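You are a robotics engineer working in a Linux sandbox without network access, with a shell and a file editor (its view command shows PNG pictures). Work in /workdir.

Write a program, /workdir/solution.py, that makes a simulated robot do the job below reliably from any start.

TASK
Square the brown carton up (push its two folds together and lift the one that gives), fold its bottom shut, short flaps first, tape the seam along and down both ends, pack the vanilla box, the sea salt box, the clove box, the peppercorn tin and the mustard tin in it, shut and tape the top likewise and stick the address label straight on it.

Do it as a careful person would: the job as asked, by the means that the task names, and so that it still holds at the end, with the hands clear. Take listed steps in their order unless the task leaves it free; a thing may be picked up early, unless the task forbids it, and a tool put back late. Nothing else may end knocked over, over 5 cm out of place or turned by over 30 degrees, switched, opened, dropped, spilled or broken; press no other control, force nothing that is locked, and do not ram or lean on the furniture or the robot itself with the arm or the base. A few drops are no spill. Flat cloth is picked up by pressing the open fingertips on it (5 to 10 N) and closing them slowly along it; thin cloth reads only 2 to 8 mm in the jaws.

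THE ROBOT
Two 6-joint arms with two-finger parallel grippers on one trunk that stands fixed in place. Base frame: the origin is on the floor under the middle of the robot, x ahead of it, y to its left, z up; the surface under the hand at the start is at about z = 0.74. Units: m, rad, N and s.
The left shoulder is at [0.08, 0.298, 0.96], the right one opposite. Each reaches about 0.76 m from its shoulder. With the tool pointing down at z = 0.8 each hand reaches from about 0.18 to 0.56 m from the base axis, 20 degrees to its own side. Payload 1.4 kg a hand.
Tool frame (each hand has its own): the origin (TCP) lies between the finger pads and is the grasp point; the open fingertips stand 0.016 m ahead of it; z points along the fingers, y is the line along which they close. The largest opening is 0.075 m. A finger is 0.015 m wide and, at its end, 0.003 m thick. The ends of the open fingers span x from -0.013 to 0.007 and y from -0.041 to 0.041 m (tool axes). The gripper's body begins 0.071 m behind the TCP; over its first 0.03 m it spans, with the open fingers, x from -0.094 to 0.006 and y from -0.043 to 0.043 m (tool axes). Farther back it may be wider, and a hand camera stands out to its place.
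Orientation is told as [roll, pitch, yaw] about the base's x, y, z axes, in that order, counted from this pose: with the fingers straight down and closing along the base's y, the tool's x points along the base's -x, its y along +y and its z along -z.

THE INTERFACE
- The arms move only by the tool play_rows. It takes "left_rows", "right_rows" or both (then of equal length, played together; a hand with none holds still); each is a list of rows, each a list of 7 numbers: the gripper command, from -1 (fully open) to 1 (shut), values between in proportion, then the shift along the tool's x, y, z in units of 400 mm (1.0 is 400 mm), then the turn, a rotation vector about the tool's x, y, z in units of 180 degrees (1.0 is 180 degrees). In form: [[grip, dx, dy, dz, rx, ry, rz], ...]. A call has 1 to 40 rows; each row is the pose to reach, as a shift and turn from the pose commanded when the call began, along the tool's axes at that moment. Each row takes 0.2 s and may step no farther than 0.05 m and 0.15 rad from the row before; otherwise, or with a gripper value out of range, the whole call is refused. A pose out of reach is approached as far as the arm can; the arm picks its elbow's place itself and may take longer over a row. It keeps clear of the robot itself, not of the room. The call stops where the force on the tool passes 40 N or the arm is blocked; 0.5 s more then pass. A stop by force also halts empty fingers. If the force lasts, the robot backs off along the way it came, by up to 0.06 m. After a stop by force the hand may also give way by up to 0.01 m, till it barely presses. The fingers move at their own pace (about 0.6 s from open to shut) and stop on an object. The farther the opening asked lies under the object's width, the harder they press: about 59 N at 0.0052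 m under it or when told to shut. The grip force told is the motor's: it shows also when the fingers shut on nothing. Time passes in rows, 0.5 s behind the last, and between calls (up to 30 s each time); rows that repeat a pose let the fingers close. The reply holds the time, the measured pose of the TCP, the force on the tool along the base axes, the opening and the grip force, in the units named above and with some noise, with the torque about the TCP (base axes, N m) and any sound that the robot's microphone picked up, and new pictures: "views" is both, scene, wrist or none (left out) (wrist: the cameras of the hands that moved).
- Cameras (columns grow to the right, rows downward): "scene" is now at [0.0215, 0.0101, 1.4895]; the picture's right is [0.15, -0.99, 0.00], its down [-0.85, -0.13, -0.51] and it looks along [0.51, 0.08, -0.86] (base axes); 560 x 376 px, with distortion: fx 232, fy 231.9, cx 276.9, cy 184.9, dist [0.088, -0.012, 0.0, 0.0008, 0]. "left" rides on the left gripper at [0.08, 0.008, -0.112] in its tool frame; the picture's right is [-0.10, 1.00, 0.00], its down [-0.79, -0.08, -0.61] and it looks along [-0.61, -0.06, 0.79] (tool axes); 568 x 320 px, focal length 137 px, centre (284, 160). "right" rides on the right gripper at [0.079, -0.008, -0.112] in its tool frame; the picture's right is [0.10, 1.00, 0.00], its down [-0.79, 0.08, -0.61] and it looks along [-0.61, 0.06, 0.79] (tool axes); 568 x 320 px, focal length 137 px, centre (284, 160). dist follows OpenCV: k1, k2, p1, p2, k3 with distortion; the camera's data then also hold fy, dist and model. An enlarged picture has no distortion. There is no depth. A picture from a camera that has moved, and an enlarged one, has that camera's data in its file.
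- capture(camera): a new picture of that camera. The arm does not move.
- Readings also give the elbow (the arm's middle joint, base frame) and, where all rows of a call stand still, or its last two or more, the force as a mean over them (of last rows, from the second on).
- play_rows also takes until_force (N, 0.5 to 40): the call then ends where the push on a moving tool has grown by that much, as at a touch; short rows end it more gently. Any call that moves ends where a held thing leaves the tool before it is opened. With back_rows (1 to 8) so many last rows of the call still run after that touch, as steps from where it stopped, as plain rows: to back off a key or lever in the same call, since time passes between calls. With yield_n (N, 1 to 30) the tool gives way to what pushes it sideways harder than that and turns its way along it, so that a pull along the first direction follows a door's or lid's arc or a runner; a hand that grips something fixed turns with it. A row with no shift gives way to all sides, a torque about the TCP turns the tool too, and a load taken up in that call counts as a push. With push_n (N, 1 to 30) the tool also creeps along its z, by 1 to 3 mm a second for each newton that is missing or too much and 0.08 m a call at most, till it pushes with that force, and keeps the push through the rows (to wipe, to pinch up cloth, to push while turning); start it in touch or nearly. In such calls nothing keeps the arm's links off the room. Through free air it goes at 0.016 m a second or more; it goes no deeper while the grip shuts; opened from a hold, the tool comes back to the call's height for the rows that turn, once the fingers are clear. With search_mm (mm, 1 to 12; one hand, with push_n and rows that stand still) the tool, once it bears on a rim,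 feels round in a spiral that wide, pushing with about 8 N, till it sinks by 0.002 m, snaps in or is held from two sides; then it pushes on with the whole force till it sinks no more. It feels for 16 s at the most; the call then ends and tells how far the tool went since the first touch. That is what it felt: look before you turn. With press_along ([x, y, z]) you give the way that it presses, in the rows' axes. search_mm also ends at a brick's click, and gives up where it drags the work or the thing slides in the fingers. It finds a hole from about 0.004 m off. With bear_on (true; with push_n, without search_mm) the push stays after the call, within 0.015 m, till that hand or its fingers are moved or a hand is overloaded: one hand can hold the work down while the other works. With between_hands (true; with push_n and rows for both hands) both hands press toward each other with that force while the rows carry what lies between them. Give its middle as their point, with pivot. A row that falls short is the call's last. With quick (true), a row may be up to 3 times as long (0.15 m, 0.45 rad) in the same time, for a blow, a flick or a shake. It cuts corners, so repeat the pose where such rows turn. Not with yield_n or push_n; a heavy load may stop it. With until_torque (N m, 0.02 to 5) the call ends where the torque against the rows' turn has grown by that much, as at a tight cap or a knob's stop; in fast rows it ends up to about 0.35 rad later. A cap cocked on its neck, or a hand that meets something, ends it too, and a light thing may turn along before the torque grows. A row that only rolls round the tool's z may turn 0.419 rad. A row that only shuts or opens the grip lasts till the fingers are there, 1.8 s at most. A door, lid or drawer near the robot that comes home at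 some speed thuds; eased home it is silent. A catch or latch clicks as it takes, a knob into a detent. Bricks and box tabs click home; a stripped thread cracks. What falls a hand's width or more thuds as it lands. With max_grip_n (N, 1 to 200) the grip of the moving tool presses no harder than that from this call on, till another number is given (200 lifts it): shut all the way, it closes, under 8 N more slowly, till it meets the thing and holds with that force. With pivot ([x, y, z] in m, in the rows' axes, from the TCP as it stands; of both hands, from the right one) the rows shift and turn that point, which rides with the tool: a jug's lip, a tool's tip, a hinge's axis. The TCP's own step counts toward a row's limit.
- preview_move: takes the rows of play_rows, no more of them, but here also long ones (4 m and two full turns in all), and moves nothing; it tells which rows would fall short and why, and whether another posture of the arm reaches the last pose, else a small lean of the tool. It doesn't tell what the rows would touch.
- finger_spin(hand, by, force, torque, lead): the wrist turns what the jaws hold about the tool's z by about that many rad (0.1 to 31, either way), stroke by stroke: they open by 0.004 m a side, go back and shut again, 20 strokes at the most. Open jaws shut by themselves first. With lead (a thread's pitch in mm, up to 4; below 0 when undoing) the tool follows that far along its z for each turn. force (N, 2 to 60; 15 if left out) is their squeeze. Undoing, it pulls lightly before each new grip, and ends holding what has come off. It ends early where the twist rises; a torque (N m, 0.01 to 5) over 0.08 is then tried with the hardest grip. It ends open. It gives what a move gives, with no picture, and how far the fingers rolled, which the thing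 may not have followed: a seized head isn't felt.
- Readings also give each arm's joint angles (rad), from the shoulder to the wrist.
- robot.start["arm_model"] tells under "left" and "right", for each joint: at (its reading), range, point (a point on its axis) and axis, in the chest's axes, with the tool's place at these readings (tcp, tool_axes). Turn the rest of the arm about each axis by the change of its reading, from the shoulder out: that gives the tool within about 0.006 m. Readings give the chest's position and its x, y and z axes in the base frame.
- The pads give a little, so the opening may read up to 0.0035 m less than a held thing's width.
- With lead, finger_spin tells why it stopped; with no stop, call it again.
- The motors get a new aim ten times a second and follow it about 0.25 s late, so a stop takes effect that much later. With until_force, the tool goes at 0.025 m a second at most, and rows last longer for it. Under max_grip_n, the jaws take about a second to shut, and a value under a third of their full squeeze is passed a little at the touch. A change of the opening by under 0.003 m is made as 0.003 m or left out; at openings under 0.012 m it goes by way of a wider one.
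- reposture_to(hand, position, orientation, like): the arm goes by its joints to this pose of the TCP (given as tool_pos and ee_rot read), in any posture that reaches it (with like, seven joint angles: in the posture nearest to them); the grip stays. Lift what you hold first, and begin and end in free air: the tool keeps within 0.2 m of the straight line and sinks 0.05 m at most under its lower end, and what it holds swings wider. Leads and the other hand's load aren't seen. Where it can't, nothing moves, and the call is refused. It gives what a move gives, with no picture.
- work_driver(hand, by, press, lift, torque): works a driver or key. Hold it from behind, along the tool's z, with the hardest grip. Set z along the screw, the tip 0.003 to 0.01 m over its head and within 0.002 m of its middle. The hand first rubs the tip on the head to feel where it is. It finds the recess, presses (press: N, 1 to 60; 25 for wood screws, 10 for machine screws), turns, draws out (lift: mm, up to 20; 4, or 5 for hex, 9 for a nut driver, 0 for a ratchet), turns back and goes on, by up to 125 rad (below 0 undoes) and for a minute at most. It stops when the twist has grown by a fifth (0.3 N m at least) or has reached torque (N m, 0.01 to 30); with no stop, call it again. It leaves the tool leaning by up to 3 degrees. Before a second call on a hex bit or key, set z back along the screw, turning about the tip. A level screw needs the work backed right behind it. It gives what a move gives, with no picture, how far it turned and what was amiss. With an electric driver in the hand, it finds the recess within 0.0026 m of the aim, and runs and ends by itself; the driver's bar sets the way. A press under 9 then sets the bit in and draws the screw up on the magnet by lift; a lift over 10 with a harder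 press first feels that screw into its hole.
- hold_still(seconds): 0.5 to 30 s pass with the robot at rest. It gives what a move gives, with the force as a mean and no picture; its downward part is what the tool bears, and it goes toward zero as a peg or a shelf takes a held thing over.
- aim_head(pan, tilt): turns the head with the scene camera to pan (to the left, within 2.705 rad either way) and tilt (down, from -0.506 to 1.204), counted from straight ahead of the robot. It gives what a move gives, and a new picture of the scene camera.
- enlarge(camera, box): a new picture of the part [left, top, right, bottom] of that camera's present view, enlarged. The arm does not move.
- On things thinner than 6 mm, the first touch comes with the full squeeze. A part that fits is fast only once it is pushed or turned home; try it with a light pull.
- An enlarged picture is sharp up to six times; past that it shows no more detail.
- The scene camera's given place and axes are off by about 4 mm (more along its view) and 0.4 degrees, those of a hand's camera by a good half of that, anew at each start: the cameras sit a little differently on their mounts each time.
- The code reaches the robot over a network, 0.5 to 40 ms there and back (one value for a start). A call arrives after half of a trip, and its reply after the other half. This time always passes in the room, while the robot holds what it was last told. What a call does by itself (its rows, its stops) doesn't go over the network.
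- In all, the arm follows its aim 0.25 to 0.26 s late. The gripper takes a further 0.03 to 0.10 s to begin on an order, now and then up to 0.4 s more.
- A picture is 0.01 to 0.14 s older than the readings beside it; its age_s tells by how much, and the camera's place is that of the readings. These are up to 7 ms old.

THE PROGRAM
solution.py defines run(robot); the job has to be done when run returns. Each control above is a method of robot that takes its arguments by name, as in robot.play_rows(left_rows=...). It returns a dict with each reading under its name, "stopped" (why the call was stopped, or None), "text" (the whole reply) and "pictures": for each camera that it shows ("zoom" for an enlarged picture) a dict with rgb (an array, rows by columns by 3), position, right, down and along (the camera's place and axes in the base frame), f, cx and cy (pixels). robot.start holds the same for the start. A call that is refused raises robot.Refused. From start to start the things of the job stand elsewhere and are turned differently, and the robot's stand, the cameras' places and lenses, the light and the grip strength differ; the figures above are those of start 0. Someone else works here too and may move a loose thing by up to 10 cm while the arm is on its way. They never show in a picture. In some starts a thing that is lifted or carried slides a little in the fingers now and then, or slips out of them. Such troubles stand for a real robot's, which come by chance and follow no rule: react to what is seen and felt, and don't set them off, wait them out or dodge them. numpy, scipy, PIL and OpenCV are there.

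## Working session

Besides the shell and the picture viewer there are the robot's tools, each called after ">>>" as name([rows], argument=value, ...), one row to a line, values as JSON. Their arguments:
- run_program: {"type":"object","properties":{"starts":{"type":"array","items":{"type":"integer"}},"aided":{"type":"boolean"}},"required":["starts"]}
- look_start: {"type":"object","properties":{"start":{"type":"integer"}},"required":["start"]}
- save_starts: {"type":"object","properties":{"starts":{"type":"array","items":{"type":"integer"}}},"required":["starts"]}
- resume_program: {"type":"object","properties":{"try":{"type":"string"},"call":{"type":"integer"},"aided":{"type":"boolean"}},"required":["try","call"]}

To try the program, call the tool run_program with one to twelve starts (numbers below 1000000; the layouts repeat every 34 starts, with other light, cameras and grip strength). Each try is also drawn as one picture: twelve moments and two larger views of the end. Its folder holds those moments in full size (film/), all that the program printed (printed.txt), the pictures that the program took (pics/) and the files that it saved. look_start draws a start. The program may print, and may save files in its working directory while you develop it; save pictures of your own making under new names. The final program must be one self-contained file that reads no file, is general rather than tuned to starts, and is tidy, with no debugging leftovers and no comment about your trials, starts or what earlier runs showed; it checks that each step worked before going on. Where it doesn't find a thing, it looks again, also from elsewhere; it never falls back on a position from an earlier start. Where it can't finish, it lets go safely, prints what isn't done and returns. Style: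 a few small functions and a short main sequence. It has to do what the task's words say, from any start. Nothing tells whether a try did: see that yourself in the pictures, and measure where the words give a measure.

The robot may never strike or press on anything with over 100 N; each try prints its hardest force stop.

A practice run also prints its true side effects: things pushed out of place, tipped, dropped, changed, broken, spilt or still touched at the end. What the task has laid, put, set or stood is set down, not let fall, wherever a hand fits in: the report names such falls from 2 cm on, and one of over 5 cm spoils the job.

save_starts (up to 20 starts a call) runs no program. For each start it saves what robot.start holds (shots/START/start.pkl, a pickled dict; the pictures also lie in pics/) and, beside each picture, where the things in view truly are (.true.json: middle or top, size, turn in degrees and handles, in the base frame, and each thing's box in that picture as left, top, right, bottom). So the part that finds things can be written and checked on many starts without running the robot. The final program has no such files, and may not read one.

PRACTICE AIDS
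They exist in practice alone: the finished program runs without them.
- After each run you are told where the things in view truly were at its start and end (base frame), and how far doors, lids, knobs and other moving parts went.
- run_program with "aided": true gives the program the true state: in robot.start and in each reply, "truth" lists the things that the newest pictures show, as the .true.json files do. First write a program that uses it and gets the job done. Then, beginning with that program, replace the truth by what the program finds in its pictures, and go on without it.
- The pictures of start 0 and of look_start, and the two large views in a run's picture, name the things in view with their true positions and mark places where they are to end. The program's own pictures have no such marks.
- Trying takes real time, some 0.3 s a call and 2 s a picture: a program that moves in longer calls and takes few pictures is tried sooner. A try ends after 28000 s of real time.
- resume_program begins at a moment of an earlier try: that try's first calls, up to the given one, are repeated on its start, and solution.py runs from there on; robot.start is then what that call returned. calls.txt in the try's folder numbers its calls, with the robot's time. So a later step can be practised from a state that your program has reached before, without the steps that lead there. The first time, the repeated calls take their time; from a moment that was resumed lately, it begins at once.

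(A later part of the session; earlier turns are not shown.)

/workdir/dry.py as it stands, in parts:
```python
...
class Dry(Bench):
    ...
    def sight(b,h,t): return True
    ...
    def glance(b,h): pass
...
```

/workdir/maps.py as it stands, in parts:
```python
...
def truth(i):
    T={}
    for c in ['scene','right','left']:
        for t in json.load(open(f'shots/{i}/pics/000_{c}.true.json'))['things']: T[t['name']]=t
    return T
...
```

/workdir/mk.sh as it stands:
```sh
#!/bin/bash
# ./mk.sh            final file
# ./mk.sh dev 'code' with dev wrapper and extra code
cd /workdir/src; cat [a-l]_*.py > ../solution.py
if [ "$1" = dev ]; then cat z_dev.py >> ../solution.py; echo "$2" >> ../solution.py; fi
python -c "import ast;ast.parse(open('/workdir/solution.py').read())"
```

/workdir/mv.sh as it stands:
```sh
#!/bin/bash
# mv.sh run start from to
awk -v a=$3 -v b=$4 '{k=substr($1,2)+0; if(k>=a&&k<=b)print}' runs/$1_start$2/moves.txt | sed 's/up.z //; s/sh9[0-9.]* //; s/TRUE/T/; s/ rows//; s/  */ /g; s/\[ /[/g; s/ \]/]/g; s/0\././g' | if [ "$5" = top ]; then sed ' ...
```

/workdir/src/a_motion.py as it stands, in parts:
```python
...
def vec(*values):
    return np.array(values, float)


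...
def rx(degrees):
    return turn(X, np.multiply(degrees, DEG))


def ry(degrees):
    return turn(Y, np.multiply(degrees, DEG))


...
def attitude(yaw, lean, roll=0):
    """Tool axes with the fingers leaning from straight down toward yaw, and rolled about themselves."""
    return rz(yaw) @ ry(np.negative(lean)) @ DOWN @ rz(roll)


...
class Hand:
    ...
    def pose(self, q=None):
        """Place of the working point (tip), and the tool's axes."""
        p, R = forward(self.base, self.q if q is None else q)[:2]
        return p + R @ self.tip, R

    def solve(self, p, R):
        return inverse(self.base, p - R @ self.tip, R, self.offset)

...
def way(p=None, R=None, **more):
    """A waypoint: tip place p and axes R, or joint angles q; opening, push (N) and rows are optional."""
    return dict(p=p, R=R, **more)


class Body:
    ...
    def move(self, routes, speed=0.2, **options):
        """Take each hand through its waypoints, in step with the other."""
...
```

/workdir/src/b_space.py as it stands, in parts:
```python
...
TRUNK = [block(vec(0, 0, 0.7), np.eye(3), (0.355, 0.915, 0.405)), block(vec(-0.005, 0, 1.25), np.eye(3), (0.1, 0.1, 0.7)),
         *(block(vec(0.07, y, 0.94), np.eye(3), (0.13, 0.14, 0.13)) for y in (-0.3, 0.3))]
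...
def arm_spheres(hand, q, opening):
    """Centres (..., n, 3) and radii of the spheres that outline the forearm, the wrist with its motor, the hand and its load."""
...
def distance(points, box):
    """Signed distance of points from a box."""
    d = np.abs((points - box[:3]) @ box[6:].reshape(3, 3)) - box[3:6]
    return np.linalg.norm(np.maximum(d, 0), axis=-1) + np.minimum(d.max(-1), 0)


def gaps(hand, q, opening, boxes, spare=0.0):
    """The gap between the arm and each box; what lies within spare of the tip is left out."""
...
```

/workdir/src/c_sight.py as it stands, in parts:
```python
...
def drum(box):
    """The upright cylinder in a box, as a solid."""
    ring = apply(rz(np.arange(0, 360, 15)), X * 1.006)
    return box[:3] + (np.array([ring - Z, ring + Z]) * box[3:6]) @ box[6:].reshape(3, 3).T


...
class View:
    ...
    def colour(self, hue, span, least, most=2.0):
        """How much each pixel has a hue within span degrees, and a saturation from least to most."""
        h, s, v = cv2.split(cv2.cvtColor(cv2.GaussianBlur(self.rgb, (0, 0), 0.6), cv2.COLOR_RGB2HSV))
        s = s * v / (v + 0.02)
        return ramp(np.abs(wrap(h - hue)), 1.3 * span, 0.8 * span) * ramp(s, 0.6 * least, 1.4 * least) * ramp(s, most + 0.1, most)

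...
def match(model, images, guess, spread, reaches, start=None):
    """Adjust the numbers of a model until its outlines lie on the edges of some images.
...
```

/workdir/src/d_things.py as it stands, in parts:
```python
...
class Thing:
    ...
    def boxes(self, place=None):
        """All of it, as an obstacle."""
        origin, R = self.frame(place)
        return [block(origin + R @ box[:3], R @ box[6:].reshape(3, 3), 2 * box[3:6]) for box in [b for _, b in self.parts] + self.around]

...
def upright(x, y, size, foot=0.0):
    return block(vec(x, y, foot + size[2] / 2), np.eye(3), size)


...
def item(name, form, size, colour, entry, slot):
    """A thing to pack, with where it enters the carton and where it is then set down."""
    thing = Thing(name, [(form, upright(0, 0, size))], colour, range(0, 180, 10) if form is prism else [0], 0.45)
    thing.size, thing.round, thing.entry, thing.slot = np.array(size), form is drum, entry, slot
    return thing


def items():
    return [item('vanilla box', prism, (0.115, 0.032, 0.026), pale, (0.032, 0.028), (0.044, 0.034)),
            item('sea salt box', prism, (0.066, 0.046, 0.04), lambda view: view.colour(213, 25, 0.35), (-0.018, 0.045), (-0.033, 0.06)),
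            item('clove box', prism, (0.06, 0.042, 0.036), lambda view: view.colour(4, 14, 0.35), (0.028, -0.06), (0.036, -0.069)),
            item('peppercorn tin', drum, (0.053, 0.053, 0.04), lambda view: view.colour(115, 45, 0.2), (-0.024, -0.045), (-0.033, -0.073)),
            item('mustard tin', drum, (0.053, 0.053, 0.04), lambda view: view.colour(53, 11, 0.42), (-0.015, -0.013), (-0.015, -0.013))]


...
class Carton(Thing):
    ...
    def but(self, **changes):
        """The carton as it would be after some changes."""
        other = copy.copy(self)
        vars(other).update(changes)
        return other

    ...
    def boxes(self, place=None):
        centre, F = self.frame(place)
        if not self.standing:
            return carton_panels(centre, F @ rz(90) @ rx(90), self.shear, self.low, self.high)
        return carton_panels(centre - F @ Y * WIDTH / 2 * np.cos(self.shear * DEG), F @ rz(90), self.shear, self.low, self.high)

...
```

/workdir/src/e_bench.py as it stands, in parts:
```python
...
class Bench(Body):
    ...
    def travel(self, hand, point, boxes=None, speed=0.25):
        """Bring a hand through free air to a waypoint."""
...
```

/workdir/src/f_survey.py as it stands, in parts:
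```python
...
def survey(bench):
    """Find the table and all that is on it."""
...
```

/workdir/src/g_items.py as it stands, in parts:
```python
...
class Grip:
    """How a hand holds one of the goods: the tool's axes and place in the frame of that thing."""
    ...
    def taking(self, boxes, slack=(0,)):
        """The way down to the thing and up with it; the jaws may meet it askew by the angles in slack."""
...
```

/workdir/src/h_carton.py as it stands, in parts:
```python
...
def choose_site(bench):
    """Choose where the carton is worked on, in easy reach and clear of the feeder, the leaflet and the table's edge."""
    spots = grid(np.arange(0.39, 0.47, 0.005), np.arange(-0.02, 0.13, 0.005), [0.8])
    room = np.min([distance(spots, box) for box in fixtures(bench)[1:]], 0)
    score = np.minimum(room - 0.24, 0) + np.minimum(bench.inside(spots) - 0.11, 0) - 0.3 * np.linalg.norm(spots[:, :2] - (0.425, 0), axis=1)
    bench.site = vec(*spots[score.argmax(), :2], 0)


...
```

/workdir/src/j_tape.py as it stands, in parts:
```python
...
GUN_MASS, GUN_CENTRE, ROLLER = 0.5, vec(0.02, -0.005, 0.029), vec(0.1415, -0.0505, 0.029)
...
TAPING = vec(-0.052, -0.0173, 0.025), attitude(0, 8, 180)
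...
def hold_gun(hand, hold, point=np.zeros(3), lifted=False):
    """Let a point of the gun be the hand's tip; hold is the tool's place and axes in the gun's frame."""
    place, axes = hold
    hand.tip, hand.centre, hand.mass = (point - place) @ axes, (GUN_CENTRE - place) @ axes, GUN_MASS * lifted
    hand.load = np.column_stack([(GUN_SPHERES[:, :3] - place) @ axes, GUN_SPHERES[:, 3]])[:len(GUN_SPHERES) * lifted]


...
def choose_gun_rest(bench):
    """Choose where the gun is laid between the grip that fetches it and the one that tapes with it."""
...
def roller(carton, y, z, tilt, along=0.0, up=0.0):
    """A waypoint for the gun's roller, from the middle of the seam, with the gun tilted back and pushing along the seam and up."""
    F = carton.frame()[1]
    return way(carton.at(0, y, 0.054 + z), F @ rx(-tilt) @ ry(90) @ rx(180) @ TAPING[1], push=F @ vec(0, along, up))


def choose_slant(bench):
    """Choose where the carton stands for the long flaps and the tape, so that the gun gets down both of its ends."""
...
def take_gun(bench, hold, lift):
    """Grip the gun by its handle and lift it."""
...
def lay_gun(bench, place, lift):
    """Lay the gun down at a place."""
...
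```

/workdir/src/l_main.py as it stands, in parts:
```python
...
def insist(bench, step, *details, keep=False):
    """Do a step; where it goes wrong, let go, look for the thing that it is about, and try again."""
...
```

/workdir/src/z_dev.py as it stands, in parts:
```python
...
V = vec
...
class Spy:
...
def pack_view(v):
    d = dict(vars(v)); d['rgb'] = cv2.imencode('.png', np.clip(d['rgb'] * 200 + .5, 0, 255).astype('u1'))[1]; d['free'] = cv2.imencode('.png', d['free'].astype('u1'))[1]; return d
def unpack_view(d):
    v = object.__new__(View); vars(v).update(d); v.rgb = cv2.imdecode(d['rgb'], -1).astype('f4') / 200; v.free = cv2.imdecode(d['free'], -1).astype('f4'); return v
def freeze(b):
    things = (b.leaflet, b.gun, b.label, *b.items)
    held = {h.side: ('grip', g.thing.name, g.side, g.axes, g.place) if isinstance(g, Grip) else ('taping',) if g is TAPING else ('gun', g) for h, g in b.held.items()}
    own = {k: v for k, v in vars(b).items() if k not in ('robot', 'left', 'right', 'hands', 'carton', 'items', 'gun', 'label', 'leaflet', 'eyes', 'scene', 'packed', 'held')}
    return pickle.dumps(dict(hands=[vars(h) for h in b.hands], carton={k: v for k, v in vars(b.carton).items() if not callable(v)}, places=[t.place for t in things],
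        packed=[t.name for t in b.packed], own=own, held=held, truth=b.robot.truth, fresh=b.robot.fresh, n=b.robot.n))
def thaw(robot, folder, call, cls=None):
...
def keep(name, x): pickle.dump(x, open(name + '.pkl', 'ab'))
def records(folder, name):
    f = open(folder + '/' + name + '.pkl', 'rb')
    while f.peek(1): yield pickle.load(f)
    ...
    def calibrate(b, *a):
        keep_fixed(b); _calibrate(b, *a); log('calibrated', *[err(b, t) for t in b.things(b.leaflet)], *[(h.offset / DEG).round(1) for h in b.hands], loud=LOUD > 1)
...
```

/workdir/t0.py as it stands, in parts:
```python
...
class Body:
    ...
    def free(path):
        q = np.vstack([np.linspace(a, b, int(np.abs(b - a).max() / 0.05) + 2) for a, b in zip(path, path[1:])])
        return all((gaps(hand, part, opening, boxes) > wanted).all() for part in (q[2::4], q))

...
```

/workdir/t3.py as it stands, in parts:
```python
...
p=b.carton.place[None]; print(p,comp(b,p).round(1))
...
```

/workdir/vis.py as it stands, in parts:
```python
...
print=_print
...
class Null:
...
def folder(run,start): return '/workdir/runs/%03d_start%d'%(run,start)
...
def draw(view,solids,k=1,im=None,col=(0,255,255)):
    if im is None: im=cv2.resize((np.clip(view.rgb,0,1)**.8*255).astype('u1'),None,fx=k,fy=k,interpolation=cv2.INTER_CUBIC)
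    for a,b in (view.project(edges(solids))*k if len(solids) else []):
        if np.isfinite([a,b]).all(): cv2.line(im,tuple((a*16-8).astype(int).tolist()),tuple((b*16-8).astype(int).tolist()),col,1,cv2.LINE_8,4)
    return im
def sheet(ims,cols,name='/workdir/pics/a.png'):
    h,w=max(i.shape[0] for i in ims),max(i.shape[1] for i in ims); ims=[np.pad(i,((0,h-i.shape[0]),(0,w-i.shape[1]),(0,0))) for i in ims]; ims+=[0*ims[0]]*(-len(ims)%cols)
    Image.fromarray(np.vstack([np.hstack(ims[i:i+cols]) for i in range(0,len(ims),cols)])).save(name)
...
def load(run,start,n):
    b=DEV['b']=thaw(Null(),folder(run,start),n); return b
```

```bash
cd /workdir && cat > t4.py <<'E'
from vis import *
b=load(64,84,57); t=b.items[3]; print([h.base for h in b.hands], b.carton.place)
for x in (.185,.195):
  t.place[0]=x
  for h in b.hands:
    for lean in (-60,-50,-40,-30):
        g=Grip(h,t,0,lean); s,p=g.taking(b.boxes(t),range(-30,31,10))
        q,m=h.solve(np.array([k['p'] for k in p]),np.array([k['R'] for k in p]))
        c,r=arm_spheres(h,q,g.opening); d=distance(c,TRUNK[0])-r; k=np.unravel_index(d.argmin(),d.shape)
        print(x,h.side,lean,'%.1f'%s,'margin',m.round(2),'z',p[1]['R'][:,2].round(2),'y',p[1]['R'][:,1].round(2),'gap%.3f'%d.min(),k[0].item(),((c[k]-p[k[0]]['p'])@p[k[0]]['R']).round(3),'others %.3f'%gaps(h,q,g.opening,b.boxes(t)).min())
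E
python t4.py; grep -n "def attitude" -A6 src/a_motion.py; grep -n "def table_corners" -A22 src/c_sight.py; sed -n 184,212p src/c_sight.py
```

```text
[array([0.07 , 0.299, 0.957]), array([ 0.064, -0.301,  0.959])] [  0.383   0.018 -15.158]
0.185 left -60 -7.2 margin [0.04 0.26 0.16] z [-0.87 -0.01 -0.5 ] y [-0.01  1.    0.  ] gap-0.009 2 [0.005 0.039 0.014] others -0.013
0.185 left -50 -5.6 margin [0.21 0.44 0.32] z [-0.77 -0.01 -0.64] y [-0.01  1.    0.  ] gap-0.009 1 [0.005 0.04  0.014] others -0.001
0.185 left -40 -4.4 margin [0.36 0.6  0.46] z [-0.64 -0.01 -0.77] y [-0.01  1.    0.  ] gap-0.008 2 [0.005 0.039 0.014] others 0.015
0.185 left -30 -7.3 margin [0.38 0.63 0.47] z [-0.5   0.15 -0.85] y [-0.01  0.98  0.17] gap-0.010 1 [ 0.08   0.008 -0.112] others 0.011
0.185 right -60 -15.1 margin [0.24 0.5  0.41] z [-0.8   0.38 -0.47] y [0.24 0.91 0.34] gap-0.018 2 [ 0.005 -0.04   0.014] others -0.016
0.185 right -50 -8.0 margin [0.07 0.31 0.22] z [-0.77  0.21 -0.6 ] y [-0.01  0.94  0.34] gap-0.009 2 [0.005 0.039 0.014] others -0.008
0.185 right -40 -5.1 margin [0.19 0.42 0.31] z [-0.64  0.13 -0.75] y [-0.01  0.98  0.17] gap-0.008 1 [0.005 0.04  0.014] others 0.007
0.185 right -30 -8.3 margin [0.18 0.41 0.29] z [-0.5  -0.   -0.87] y [-0.01  1.    0.  ] gap-0.012 1 [ 0.08  -0.008 -0.112] others 0.016
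0.195 left -60 -5.0 margin [0.04 0.26 0.16] z [-0.87 -0.09 -0.49] y [-0.01  0.98 -0.17] gap0.001 2 [0.005 0.04  0.014] others -0.013
0.195 left -50 -0.0 margin [0.17 0.4  0.29] z [-0.77 -0.01 -0.64] y [-0.01  1.    0.  ] gap0.001 1 [0.005 0.04  0.014] others -0.001
0.195 left -40 2.8 margin [0.33 0.57 0.43] z [-0.64 -0.01 -0.77] y [-0.01  1.    0.  ] gap0.002 1 [0.005 0.04  0.014] others 0.015
0.195 left -30 -3.0 margin [0.45 0.71 0.55] z [-0.52 -0.02 -0.85] y [ 0.25  0.95 -0.17] gap-0.006 1 [ 0.005 -0.039  0.014] others 0.011
0.195 right -60 -6.5 margin [0.18 0.44 0.35] z [-0.8   0.38 -0.47] y [0.24 0.91 0.34] gap-0.008 1 [ 0.005 -0.04   0.014] others -0.016
0.195 right -50 -4.7 margin [0.31 0.55 0.45] z [-0.71  0.3  -0.63] y [0.25 0.95 0.17] gap-0.008 2 [ 0.005 -0.04   0.014] others -0.006
0.195 right -40 1.2 margin [0.14 0.38 0.27] z [-0.64  0.13 -0.75] y [-0.01  0.98  0.17] gap0.002 2 [0.005 0.04  0.014] others 0.007
0.195 right -30 -4.5 margin [0.13 0.36 0.24] z [-0.52 -0.02 -0.85] y [ 0.25  0.95 -0.17] gap-0.007 1 [ 0.08  -0.008 -0.112] others 0.011
72:def attitude(yaw, lean, roll=0):
73-    """Tool axes with the fingers leaning from straight down toward yaw, and rolled about themselves."""
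74-    return rz(yaw) @ ry(np.negative(lean)) @ DOWN @ rz(roll)
75-
76-
77-def wrap(degrees, period=360):
78-    return (degrees + period / 2) % period - period / 2
212:def table_corners(view):
213-    """The near right and the far left corner of the table: its first long straight edges seen from the middle."""
214-    points = ground(vec(0.15, -0.85), vec(1.0, 0.85))
215-    plan = np.stack([view.sample(view.rgb[..., k], view.project(points)) for k in range(3)], -1)
216-    plan = np.log(ndimage.gaussian_filter(plan, (0.7, 0.7, 0)) + 0.05)
217-    xs, ys = points[:, 0, 0], points[0, :, 1]
218-    across = np.median(np.abs(np.gradient(plan, axis=0)).sum(-1)[:, np.abs(ys) < 0.45], 1)
219-    along = np.median(np.abs(np.gradient(plan, axis=1)).sum(-1)[xs > 0.35], 0)
220-    near = xs[(across > 0.07 + 1.5 * np.median(across)) & (xs < 0.42)].max(initial=0.19)
221-    sides = ys[(along > 0.07 + 1.5 * np.median(along)) & (np.abs(ys) > 0.4)]
222-    return vec(near, sides[sides < 0].max(initial=-0.8)), vec(0.9, sides[sides > 0].min(initial=0.8))
223-
224-
225-def colour_cast(view):
226-    """The colour of the light, from the darker half of the grey table."""
227-    pixels = view.project(ground(vec(0.35, -0.4), vec(0.9, 0.4))[::5, ::5]).reshape(-1, 2)
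228-    colours = np.stack([view.sample(view.rgb[..., k], pixels) for k in range(3)], -1) + 0.01
229-    colours = colours[colours.max(1) <= np.median(colours.max(1))]
230-    return np.median(colours / colours.mean(1, keepdims=True), 0)
def search(view, image, shape, yaws, low, high, count=1, border=0.012):
    """The places (x, y, yaw) between two corners where a shape best covers what stands out in an image, with scores."""
    def shadows(place):
        corners = [s.reshape(-1, 3) - view.place for s in shape(place)]
        return [(view.place + c * (TABLE - view.place[2]) / c[:, 2:])[:, 1::-1] - place[1::-1] for c in corners]

    reach = np.abs(np.vstack(shadows(vec(*high, yaws[0])))).max() + 0.05
    points = ground(low - reach, high + reach)
    pixels = view.project(points)
    free = view.sample(view.free, pixels).astype(np.float32)
    plan = view.sample(image, pixels).astype(np.float32) * free
    scores = []
    for yaw in yaws:
        outlines = shadows(vec(*(low + high) / 2, yaw))
        half = int((np.abs(np.vstack(outlines)).max() + border) / GRAIN) + 1
        inside = fill((2 * half + 1,) * 2, [s / GRAIN + half + 0.5 for s in outlines])
        ring = cv2.dilate(inside, np.ones((3, 3), np.uint8), iterations=round(border / GRAIN)) - inside
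        within, around, seen = (cv2.filter2D(a, -1, k / np.float32(k.sum()), borderType=cv2.BORDER_CONSTANT)
                                for a, k in ((plan, inside), (plan, ring), (free, ring)))
        scores.append(within - around / np.maximum(seen, 0.3))
    places, turns = points[..., :2].reshape(-1, 2), np.argmax(scores, 0).ravel()
    score = np.where(((places > low) & (places < high)).all(1), np.max(scores, 0).ravel(), -9)
    for _ in range(count):
        best = score.argmax()
        yield vec(*places[best], yaws[turns[best]]), score[best]
        score[np.linalg.norm(places - places[best], axis=1) < 0.06] = -9


def table_corners(view):
```

```bash
cd /workdir && cat > x2.py <<'E'
def _exp(b):
    survey(b); calibrate(b, np.random.default_rng(0)); choose_site(b); choose_slant(b); choose_gun_rest(b)
    insist(b, carry_gun, b.gun, b.gun_rest); h = b.right
    c = b.carton.but(place=b.slant, standing=True, low=np.full(4, 90.), shear=90.)
    for du, dz, lean in ((0, 0, 8), (-0.009, 0, 13), (0.006, 0.003, 4), (0, -0.002, 8)):
        hold = TAPING[0] + V(du, 0, dz), attitude(0, lean, 180)
        b.sight(h, b.gun); take_gun(b, hold, 0.12); keep('holds', (b.robot.n, 'flat', hold, pack_view(b.glance(h)), freeze(b)))
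        hold_gun(h, TAPING, ROLLER, True); b.travel(h, roller(c, -0.135, 0.06, 8), b.boxes(b.gun), 0.12)
        b.move({h: [roller(c, -0.14, 0.03, 3), way(rows=2)]}, 0.06)
        keep('holds', (b.robot.n, 'up', hold, pack_view(b.glance(h)), freeze(b)))
        lay_gun(b, b.gun_rest, 0.12)
UNTIL = lambda S: [('x', _exp)]
E
./mk.sh dev "$(cat x2.py)"
```

```text
(no output)
```

>>> run_program(starts=[94,82,100], aided=true)

```text
start 94: the program ran to its end; ended at 155 s after 79 calls; force stops 0; side effects: none; picture: runs/065_start94/film.png
truly, at the start (base frame, m): brown carton middle [0.421, -0.022, 0.742], turned -85.0 degrees; vanilla box middle [0.484, 0.158, 0.753], turned 152.0 degrees; brown carton inside top [0.376, -0.026, 0.818], turned -85.0 degrees; sea salt box middle [0.66, 0.173, 0.76], turned -110.0 degrees; clove box middle [0.588, 0.088, 0.758], turned 96.0 degrees; peppercorn tin middle [0.452, 0.322, 0.76], turned -171.0 degrees; mustard tin middle [0.635, 0.317, 0.76], turned 163.0 degrees; address label middle [0.588, -0.35, 0.815], turned -94.0 degrees; brown carton back bottom flap middle [0.345, -0.179, 0.751], turned to 0.0 degrees (shut 90.0, open 0.0); brown carton front bottom flap middle [0.332, -0.03, 0.742], turned to 0.0 degrees (shut 90.0, open 0.0); brown carton left bottom flap middle [0.333, 0.0, 0.748], turned to 0.0 degrees (shut 90.0, open 0.0); brown carton back wall middle [0.433, -0.172, 0.751], turned to 178.0 degrees (shut 90.0, open 0.0); brown carton left wall middle [0.418, 0.008, 0.748], turned to 2.0 degrees (shut 90.0, open 0.0); brown carton back top flap middle [0.522, -0.164, 0.751], turned to 0.0 degrees (shut 90.0, open 0.0); brown carton front top flap middle [0.509, -0.015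, 0.742], turned to 0.0 degrees (shut 90.0, open 0.0); brown carton left top flap middle [0.503, 0.015, 0.748], turned to 0.0 degrees (shut 90.0, open 0.0)
truly, at the end (base frame, m): brown carton middle [0.421, -0.022, 0.742], turned -85.0 degrees; vanilla box middle [0.484, 0.158, 0.753], turned 152.0 degrees; brown carton inside top [0.376, -0.026, 0.818], turned -85.0 degrees; sea salt box middle [0.66, 0.173, 0.76], turned -110.0 degrees; clove box middle [0.588, 0.088, 0.758], turned 96.0 degrees; peppercorn tin middle [0.452, 0.322, 0.76], turned -171.0 degrees; mustard tin middle [0.635, 0.317, 0.76], turned 163.0 degrees; address label middle [0.588, -0.35, 0.815], turned -94.0 degrees; brown carton back bottom flap middle [0.345, -0.179, 0.751], turned to 0.0 degrees (shut 90.0, open 0.0); brown carton back wall middle [0.433, -0.172, 0.751], turned to 178.0 degrees (shut 90.0, open 0.0); brown carton back top flap middle [0.522, -0.164, 0.751], turned to 0.0 degrees (shut 90.0, open 0.0); red tape gun middle [0.44, -0.568, 0.769], turned 45.0 degrees; label feeder middle [0.614, -0.351, 0.777], turned -94.0 degrees; brown carton front bottom flap middle [0.332, -0.03, 0.742], turned to 0.0 degrees (shut 90.0, open 0.0); brown carton left bottom flap middle [0.333, 0.0, 0.748], turned to 0.0 degrees (shut 90.0, open 0.0); brown carton left wall middle [0.418, 0.008, 0.748], turned to 2.0 degrees (shut 90.0, open 0.0)
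truly, parts that move: brown carton back bottom flap turns from 90 (shut) to 0 (open) degrees: 0 at the start, 0 to 0 on the way, 0 at the end; brown carton front bottom flap turns from 90 (shut) to 0 (open) degrees: 0 at the start, 0 to 0 on the way, 0 at the end; brown carton left bottom flap turns from 90 (shut) to 0 (open) degrees: 0 at the start, 0 to 0 on the way, 0 at the end; brown carton back wall turns from 90 (shut) to 0 (open) degrees: 178 at the start, 178 to 178 on the way, 178 at the end; brown carton left wall turns from 90 (shut) to 0 (open) degrees: 2 at the start, 2 to 2 on the way, 2 at the end; brown carton back top flap turns from 90 (shut) to 0 (open) degrees: 0 at the start, 0 to 0 on the way, 0 at the end; brown carton front top flap turns from 90 (shut) to 0 (open) degrees: 0 at the start, 0 to 0 on the way, 0 at the end; brown carton left top flap turns from 90 (shut) to 0 (open) degrees: 0 at the start, 0 to 0 on the way, 0 at the end
#73 143s STOP stopped in row 9 (right hand): the held thing left the tool; the commanded pose is now the measured one
#73 143s Stopped: stopped in row 9 (right hand): the held thing left the tool; the commanded pose is now the measured one. Not done: x.
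#79 155s END cpu 18 TRUE[ 0.42  -0.022  0.819] y5.0 up+y tilt0 sh178.0 bot 0,0,0,-0 top ?,?,0,?

start 82: the program ran to its end; ended at 234 s after 121 calls; force stops 0; side effects: none; picture: runs/065_start82/film.png
truly, at the start (base frame, m): vanilla box middle [0.56, 0.338, 0.753], turned -176.0 degrees; brown carton inside top [0.469, -0.086, 0.818], turned -112.0 degrees; sea salt box middle [0.665, 0.082, 0.76], turned -106.0 degrees; clove box middle [0.439, 0.135, 0.758], turned 160.0 degrees; peppercorn tin middle [0.697, 0.177, 0.76], turned -156.0 degrees; mustard tin middle [0.541, 0.097, 0.76], turned 50.0 degrees; address label middle [0.6, -0.414, 0.815], turned -77.0 degrees; red tape gun middle [0.544, -0.563, 0.769], turned 6.0 degrees; brown carton right wall middle [0.443, -0.27, 0.744], turned to 2.0 degrees (shut 90.0, open 0.0); brown carton right bottom flap middle [0.364, -0.238, 0.744], turned to -0.0 degrees (shut 90.0, open 0.0); brown carton left bottom flap middle [0.443, -0.043, 0.748], turned to 0.0 degrees (shut 90.0, open 0.0); label feeder middle [0.625, -0.408, 0.777], turned -77.0 degrees; brown carton back wall middle [0.454, -0.242, 0.751], turned to 178.0 degrees (shut 90.0, open 0.0); brown carton front bottom flap middle [0.428, -0.069, 0.742], turned to 0.0 degrees (shut 90.0, open 0.0); brown carton back bottom flap middle [0.372, -0.208, 0.751], turned to 0.0 degrees (shut 90.0, open 0.0); brown carton back top flap middle [0.537, -0.275, 0.751], turned to 0.0 degrees (shut 90.0, open 0.0)
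truly, at the end (base frame, m): brown carton middle [0.51, -0.103, 0.742], turned -112.0 degrees; vanilla box middle [0.56, 0.338, 0.753], turned -176.0 degrees; brown carton inside top [0.469, -0.086, 0.818], turned -112.0 degrees; sea salt box middle [0.665, 0.082, 0.76], turned -106.0 degrees; clove box middle [0.439, 0.135, 0.758], turned 160.0 degrees; peppercorn tin middle [0.697, 0.177, 0.76], turned -156.0 degrees; mustard tin middle [0.541, 0.097, 0.76], turned 50.0 degrees; address label middle [0.6, -0.414, 0.815], turned -77.0 degrees; brown carton back bottom flap middle [0.372, -0.208, 0.751], turned to 0.0 degrees (shut 90.0, open 0.0); brown carton back wall middle [0.454, -0.242, 0.751], turned to 178.0 degrees (shut 90.0, open 0.0); brown carton back top flap middle [0.537, -0.275, 0.751], turned to 0.0 degrees (shut 90.0, open 0.0); red tape gun middle [0.436, -0.579, 0.769], turned 39.0 degrees; brown carton front bottom flap middle [0.428, -0.069, 0.742], turned to 0.0 degrees (shut 90.0, open 0.0); label feeder middle [0.625, -0.408, 0.777], turned -77.0 degrees; brown carton left bottom flap middle [0.443, -0.043, 0.748], turned to 0.0 degrees (shut 90.0, open 0.0); brown carton left wall middle [0.522, -0.075, 0.748], turned to 2.0 degrees (shut 90.0, open 0.0)
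truly, parts that move: brown carton right wall turns from 90 (shut) to 0 (open) degrees: 2 at the start, 2 to 2 on the way, 2 at the end; brown carton right bottom flap turns from 90 (shut) to 0 (open) degrees: -0 at the start, -0 to -0 on the way, -0 at the end; brown carton left bottom flap turns from 90 (shut) to 0 (open) degrees: 0 at the start, 0 to 0 on the way, 0 at the end; brown carton back wall turns from 90 (shut) to 0 (open) degrees: 178 at the start, 178 to 178 on the way, 178 at the end; brown carton front bottom flap turns from 90 (shut) to 0 (open) degrees: 0 at the start, 0 to 0 on the way, 0 at the end; brown carton back bottom flap turns from 90 (shut) to 0 (open) degrees: 0 at the start, 0 to 0 on the way, 0 at the end; brown carton back top flap turns from 90 (shut) to 0 (open) degrees: 0 at the start, 0 to 0 on the way, 0 at the end; brown carton left wall turns from 90 (shut) to 0 (open) degrees: 2 at the start, 2 to 2 on the way, 2 at the end
#121 234s END cpu 19 TRUE[ 0.51  -0.102  0.819] y-22.0 up+y tilt0 sh178.0 bot 0,0,0,? top ?,?,0,?

start 100: the program ran to its end; ended at 233 s after 122 calls; force stops 0; side effects: none; picture: runs/065_start100/film.png
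truly, at the start (base frame, m): vanilla box middle [0.299, 0.181, 0.753], turned 43.0 degrees; brown carton inside top [0.407, 0.017, 0.818], turned -122.0 degrees; sea salt box middle [0.663, 0.341, 0.76], turned -9.0 degrees; clove box middle [0.331, 0.412, 0.758], turned -44.0 degrees; peppercorn tin middle [0.321, 0.31, 0.76], turned -4.0 degrees; mustard tin middle [0.498, 0.391, 0.76], turned -67.0 degrees; address label middle [0.662, -0.29, 0.815], turned -90.0 degrees; brown carton back bottom flap middle [0.29, -0.086, 0.751], turned to 0.0 degrees (shut 90.0, open 0.0); brown carton right bottom flap middle [0.277, -0.114, 0.744], turned to -0.0 degrees (shut 90.0, open 0.0); brown carton back wall middle [0.365, -0.133, 0.751], turned to 178.0 degrees (shut 90.0, open 0.0); brown carton front bottom flap middle [0.37, 0.041, 0.742], turned to 0.0 degrees (shut 90.0, open 0.0); brown carton left bottom flap middle [0.389, 0.064, 0.748], turned to 0.0 degrees (shut 90.0, open 0.0); brown carton left wall middle [0.461, 0.019, 0.748], turned to 2.0 degrees (shut 90.0, open 0.0); brown carton back top flap middle [0.44, -0.181, 0.751], turned to 0.0 degrees (shut 90.0, open 0.0); brown carton left top flap middle [0.533, -0.026, 0.748], turned to 0.0 degrees (shut 90.0, open 0.0)
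truly, at the end (base frame, m): brown carton middle [0.445, -0.007, 0.742], turned -122.0 degrees; vanilla box middle [0.299, 0.181, 0.753], turned 43.0 degrees; brown carton inside top [0.407, 0.017, 0.818], turned -122.0 degrees; sea salt box middle [0.663, 0.341, 0.76], turned -9.0 degrees; clove box middle [0.331, 0.412, 0.758], turned -44.0 degrees; peppercorn tin middle [0.321, 0.31, 0.76], turned -4.0 degrees; mustard tin middle [0.498, 0.391, 0.76], turned -67.0 degrees; address label middle [0.662, -0.29, 0.815], turned -90.0 degrees; brown carton right top flap middle [0.421, -0.204, 0.744], turned to -0.0 degrees (shut 90.0, open 0.0); brown carton back top flap middle [0.44, -0.181, 0.751], turned to 0.0 degrees (shut 90.0, open 0.0); brown carton back wall middle [0.365, -0.133, 0.751], turned to 178.0 degrees (shut 90.0, open 0.0); brown carton back bottom flap middle [0.29, -0.086, 0.751], turned to 0.0 degrees (shut 90.0, open 0.0); red tape gun middle [0.523, -0.481, 0.769], turned 40.0 degrees; brown carton left bottom flap middle [0.389, 0.064, 0.748], turned to 0.0 degrees (shut 90.0, open 0.0); brown carton front bottom flap middle [0.37, 0.041, 0.742], turned to 0.0 degrees (shut 90.0, open 0.0); brown carton left wall middle [0.461, 0.019, 0.748], turned to 2.0 degrees (shut 90.0, open 0.0)
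truly, parts that move: brown carton back bottom flap turns from 90 (shut) to 0 (open) degrees: 0 at the start, 0 to 0 on the way, 0 at the end; brown carton right bottom flap turns from 90 (shut) to 0 (open) degrees: -0 at the start, -0 to -0 on the way, -0 at the end; brown carton back wall turns from 90 (shut) to 0 (open) degrees: 178 at the start, 178 to 178 on the way, 178 at the end; brown carton front bottom flap turns from 90 (shut) to 0 (open) degrees: 0 at the start, 0 to 0 on the way, 0 at the end; brown carton left bottom flap turns from 90 (shut) to 0 (open) degrees: 0 at the start, 0 to 0 on the way, 0 at the end; brown carton left wall turns from 90 (shut) to 0 (open) degrees: 2 at the start, 2 to 2 on the way, 2 at the end; brown carton back top flap turns from 90 (shut) to 0 (open) degrees: 0 at the start, 0 to 0 on the way, 0 at the end; brown carton left top flap turns from 90 (shut) to 0 (open) degrees: 0 at the start, 0 to 0 on the way, 0 at the end
#122 233s END cpu 20 TRUE[ 0.445 -0.006  0.819] y-32.2 up+y tilt0 sh178.0 bot 0,0,0,? top 0,?,0,?
```

```bash
cd /workdir; ./mv.sh 065 94 60 79 | sed 's/L\[[^]]*\] e\[[^]]*\] w[0-9]* //; s/T\[.*//; s/F\[[^]]*\] //'; grep "#7[0-9] \|#6[0-9] " runs/065_start94/log.txt | cut -c1-90 | grep -v end; cat > t5.py <<'E'
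from vis import *
def disc(r,z): return drum(upright(0.035,0.009,(2*r,2*r,0.0004),z-.0002))
red=lambda v: v.colour(2,14,.3).astype('f4')
ims=[]
for st in (94,82,100):
  f=folder(65,st)
  for n,tag,hold,v,s in records(f,'holds'):
    b=thaw(Null(),f,s); v=unpack_view(v); h=b.right; h.tip=np.zeros(3); p,R=h.pose()
    G=R@hold[1].T; o=p-G@hold[0]
    im=red(v)
    num,met=match(lambda n:[(v,[o+(disc(n[0],.055)+vec(n[1],n[2],0))@G.T])],[im],vec(.037,0,0),vec(.005,.01,.01),(.012,.008,.005,.003,.002))
    t=b.robot.truth['red tape gun']; hh=(np.array(t['handles'][0])-t['centre'])@G
    print(st,n,tag,(num*1e3).round(1),met.round(2),'true pivot %.1f'%np.degrees(np.arcsin(hh[2]/.0937)),'centre',((np.array(t['centre'])-o)@G*1e3-29*Z).round(), 'free%.2f'%v.free.mean())
    if tag=='up' and len(ims)<9: ims.append(draw(v,[o+(disc(num[0],.055)+vec(num[1],num[2],0))@G.T],1)[:170,100:460])
sheet(ims,3)
E
python t5.py; grep -n "def colour" -A8 src/c_sight.py
```

```text
#60 122s 5 R[.615 -.044 .88] e[-1 1 4] w22 F[-5 -1 -6] 
#63 129s 31 R[.462 -.499 .861] e[2 1 1] w22 F[-2 2 -4] 
#64 130s 2 R[.46 -.499 .86] e[0 1 0] w22 F[2 -2 -4] 
#65 132s 8 R[.462 -.503 .75] e[2 -3 4] w22 F[0 -1 -2] 
#66 135s 11 R[.456 -.501 .816] e[-4 -1 -4] w60 F[0 -1 -1] 
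#68 136s 2 R[.455 -.503 .808] e[-3 -2 -2] w60 F[1 0 1] 
#69 137s 2 R[.457 -.501 .81] e[0 1 0] w60 F[0 1 1] 
#71 139s 5 R[.459 -.501 .74] e[1 1 0] w60 F[-3 2 2] 
#72 140s 5 R[.459 -.5 .741] e[1 1 1] w22 F[-1 0 2] 
#74 145s 6 R[.484 -.487 .904] e[13 8 23] w0 F[1 -1 0] 
#75 146s 1 R[.485 -.484 .904] e[2 4 0] w0 F[-3 3 -1] 
#76 146s 1 R[.485 -.483 .904] e[1 4 1] w0 F[0 -1 0] 
#77 147s 1 R[.484 -.497 .916] e[1 3 1] w0 F[-5 6 -1] 
#78 149s 8 R[.484 -.497 .916] e[1 3 1] w0 F[-3 3 0] 
#79 155s 24 R[.32 -.306 1.042] e[0 4 2] w0 F[0 -1 2] 
#61 122s lay_gun [ 0.46 -0.5  40.  ] 0.12
#67 135s sight True tape(-0,4,-1) met0.80
#67 135s take_gun . 0.12
 #70 137s sight True tape(0,5,-0) met0.86
 #73 143s STOP stopped in row 9 (right hand): the held thing left the tool; the commanded 
 #73 143s FAILED take_gun stopped in row 9 (right hand): the held thing left the tool; the
#73 143s Stopped: stopped in row 9 (right hand): the held thing left the tool; the command
#73 143s let_go
#79 155s END cpu 18 TRUE[ 0.42  -0.022  0.819] y5.0 up+y tilt0 sh178.0 bot 0,0,0,-0 top ?,
94 56 flat [34.7 -0.5 -0.7] [1.] true pivot 0.2 centre [-3. -2. -4.] free0.65
94 60 up [35.5  1.6 -1.5] [1.] true pivot -0.7 centre [ 0.  3. -3.] free0.84
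82 55 flat [34.9 -1.2 -1.6] [1.] true pivot -0.1 centre [ 2. -5. -5.] free0.68
82 59 up [35.6 -0.4 -0. ] [1.] true pivot -0.7 centre [ 2.  3. -6.] free0.84
82 72 flat [35.7  0.2 -1.9] [0.99] true pivot 0.7 centre [ 3. -6. -3.] free0.68
82 76 up [34.3  0.9 -1. ] [1.] true pivot 3.4 centre [ 4.  2. -8.] free0.84
82 89 flat [34.6  1.  -2. ] [1.] true pivot 0.5 centre [ 3. -5. -6.] free0.68
82 93 up [35.4  2.2 -0.5] [1.] true pivot -0.3 centre [ 4.  2. -6.] free0.84
82 106 flat [37.1  4.1 -0.8] [1.] true pivot -0.1 centre [ 6. -5.  1.] free0.68
82 110 up [35.8  9.6 -0.6] [1.] true pivot 3.6 centre [11.  2. -4.] free0.84
100 56 flat [33.3 -0.  -1.8] [1.] true pivot 0.2 centre [-1. -1. -6.] free0.65
100 60 up [34.   1.2  0.4] [1.] true pivot 0.8 centre [-0. -7. -6.] free0.84
100 73 flat [34.3 -1.6 -1.7] [1.] true pivot 0.1 centre [-1. -1. -4.] free0.66
100 77 up [35.1  0.2  0.4] [1.] true pivot 0.6 centre [-1. -7. -3.] free0.84
100 90 flat [34.7  2.  -0.8] [1.] true pivot 0.1 centre [ 0. -1. -3.] free0.66
100 94 up [35.4  2.9  1.2] [1.] true pivot 0.3 centre [ 0. -7. -1.] free0.84
100 107 flat [34.   0.4 -1.1] [1.] true pivot 0.4 centre [ 0. -1. -5.] free0.66
100 111 up [34.9  1.9  1.2] [1.] true pivot 0.7 centre [-0. -6. -2.] free0.84
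101:    def colour(self, hue, span, least, most=2.0):
102-        """How much each pixel has a hue within span degrees, and a saturation from least to most."""
103-        h, s, v = cv2.split(cv2.cvtColor(cv2.GaussianBlur(self.rgb, (0, 0), 0.6), cv2.COLOR_RGB2HSV))
104-        s = s * v / (v + 0.02)
105-        return ramp(np.abs(wrap(h - hue)), 1.3 * span, 0.8 * span) * ramp(s, 0.6 * least, 1.4 * least) * ramp(s, most + 0.1, most)
106-
107-    def closed(self, image, point, size):
108-        """An image without the print and gaps that are smaller than size at this point."""
109-        width = 2 * int(min(size * self.scale(point), 30) / 2) + 1
--
225:def colour_cast(view):
226-    """The colour of the light, from the darker half of the grey table."""
227-    pixels = view.project(ground(vec(0.35, -0.4), vec(0.9, 0.4))[::5, ::5]).reshape(-1, 2)
228-    colours = np.stack([view.sample(view.rgb[..., k], pixels) for k in range(3)], -1) + 0.01
229-    colours = colours[colours.max(1) <= np.median(colours.max(1))]
230-    return np.median(colours / colours.mean(1, keepdims=True), 0)
```

View /workdir/pics/a.png

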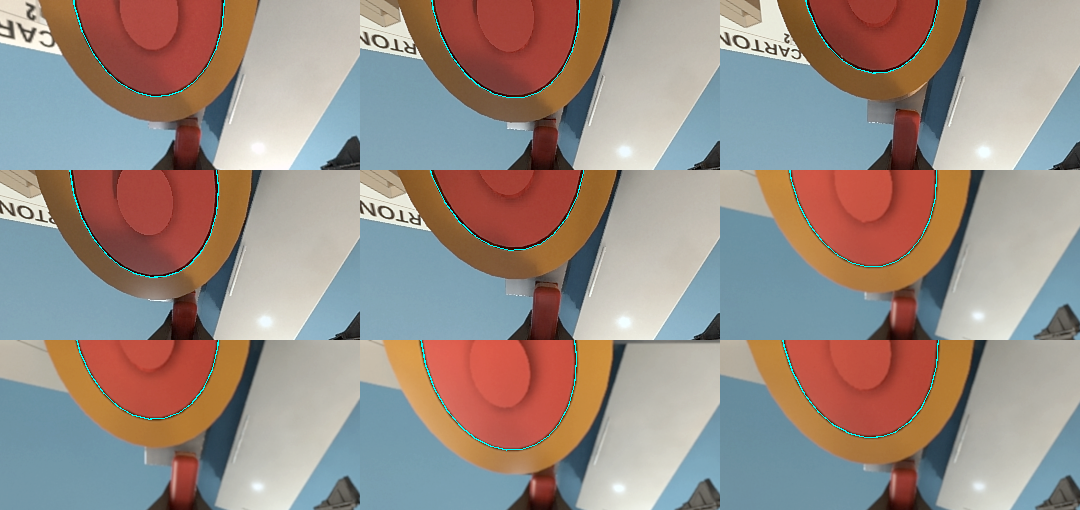

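```bash
cd /workdir && cat > t5.py <<'E'
from vis import *
def disc(r,z): return drum(upright(0.035,0.009,(2*r,2*r,0.0004),z-.0002))
D=[]
for st in (94,82,100):
  f=folder(65,st)
  for n,tag,hold,v,s in records(f,'holds'):
    b=thaw(Null(),f,s); v=unpack_view(v); h=b.right; h.tip=np.zeros(3); p,R=h.pose(); G=R@hold[1].T; o=p-G@hold[0]
    t=b.robot.truth['red tape gun']; hh=(np.array(t['handles'][0])-t['centre'])@G
    D.append((st,n,tag,hold,v,p,R,np.degrees(np.arcsin(hh[2]/.0937)),(np.array(t['centre'])-o)@G*1e3-29*Z))
red=lambda v: v.colour(2,14,.3).astype('f4')
def fit(d,spread,r=.035,start=None):
    st,n,tag,hold,v,p,R,tp,tc=d; G=R@hold[1].T
    model=lambda n:[(v,[p+((disc(r,.055)-hold[0])@ry(n[3]).T@rx(n[4]).T+n[:3])@G.T])]
    return match(model,[red(v)],np.zeros(5) if start is None else start,spread,(.012,.008,.005,.003,.002,.002))
for d in D:
    a,m=fit(d,vec(.01,.003,.01,10,2)); 
    if d[2]=='flat': ref=fit(d,vec(.005,.003,.005,.01,1))[0]; c=ref; t0=d[7]
    else: c=fit(d,vec(.01,.0005,.0005,10,.3),start=ref)[0]
    print(d[0],d[1],d[2],'true %.1f'%d[7],'free',(a*vec(1e3,1e3,1e3,1,1)).round(1),'rel',(c*vec(1e3,1e3,1e3,1,1)).round(1),m.round(2))
E
python t5.py; grep -n "^def drum" -A6 src/c_sight.py
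```

```text
94 56 flat true 0.2 free [-0.5 -0.5 -0.2  0.6  0.3] rel [-0.2 -0.5 -0.9  0.   0. ] [1.]
94 60 up true -0.7 free [ 0.4 -1.8  3.9  1.8 -0. ] rel [ 1.9 -1.6 -0.9 -1.4  0.2] [1.]
82 55 flat true -0.1 free [-2.6 -1.7  4.6  3.4 -0.1] rel [-1.2 -1.6 -0.2  0.  -0.2] [1.]
82 59 up true -0.7 free [-1.7 -0.6  4.8  2.1 -0.5] rel [-0.1 -0.5 -0.1 -1.4 -0.3] [1.]
82 72 flat true 0.7 free [-2.  -2.4  5.4  2.4 -0.2] rel [-0.7 -2.3  2.   0.  -0.1] [0.99]
82 76 up true 3.4 free [ 0.4 -0.6  1.8  2.6  0.1] rel [ 0.5 -0.9  2.   2.4 -0.3] [1.]
82 89 flat true 0.5 free [ 0.3 -1.9  2.6  2.7 -0.1] rel [ 1.2 -1.9 -0.9  0.  -0.2] [1.]
82 93 up true -0.3 free [ 1.8 -0.8  2.3  0.9 -0.3] rel [ 2.6 -0.9 -0.9 -1.5 -0.3] [1.]
82 106 flat true -0.1 free [ 1.  -2.2  9.2  2.7 -0.5] rel [ 2.4 -2.1  5.3  0.  -0.2] [1.]
82 110 up true 3.6 free [ 6.4 -1.3  8.4  4.8 -0.5] rel [ 7.6 -1.3  5.4  2.4 -0.3] [1.]
100 56 flat true 0.2 free [ 0.6 -0.7 -2.8  1.3  0.3] rel [ 1.1 -0.8 -4.4  0.  -0. ] [1.]
100 60 up true 0.8 free [ 1.8  0.9 -2.5  0.  -0.2] rel [ 2.5  0.8 -4.4 -1.4 -0.3] [1.]
100 73 flat true 0.1 free [-1.  -1.2 -1.4  0.4  0.1] rel [-0.8 -1.3 -1.9  0.  -0. ] [1.]
100 77 up true 0.6 free [ 0.4  0.5 -0.9 -0.6  0.3] rel [ 1.1  0.1 -1.9 -1.8 -0.3] [1.]
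100 90 flat true 0.1 free [ 1.6 -0.6  1.   1.4  0.2] rel [ 2.1 -0.6 -0.7  0.  -0.1] [1.]
100 94 up true 0.3 free [ 2.6  0.8  1.8  0.3 -0.4] rel [ 3.2  0.8 -0.6 -1.4 -0.3] [1.]
100 107 flat true 0.4 free [ 0.5 -0.6 -0.7  1.3 -0.1] rel [ 1.1 -0.6 -2.4  0.  -0.2] [1.]
100 111 up true 0.7 free [ 1.7  1.2  0.6  0.6 -0.1] rel [ 2.9  1.1 -2.3 -1.7 -0.4] [1.]
15:def drum(box):
16-    """The upright cylinder in a box, as a solid."""
17-    ring = apply(rz(np.arange(0, 360, 15)), X * 1.006)
18-    return box[:3] + (np.array([ring - Z, ring + Z]) * box[3:6]) @ box[6:].reshape(3, 3).T
19-
20-
21-def edges(solids):
```

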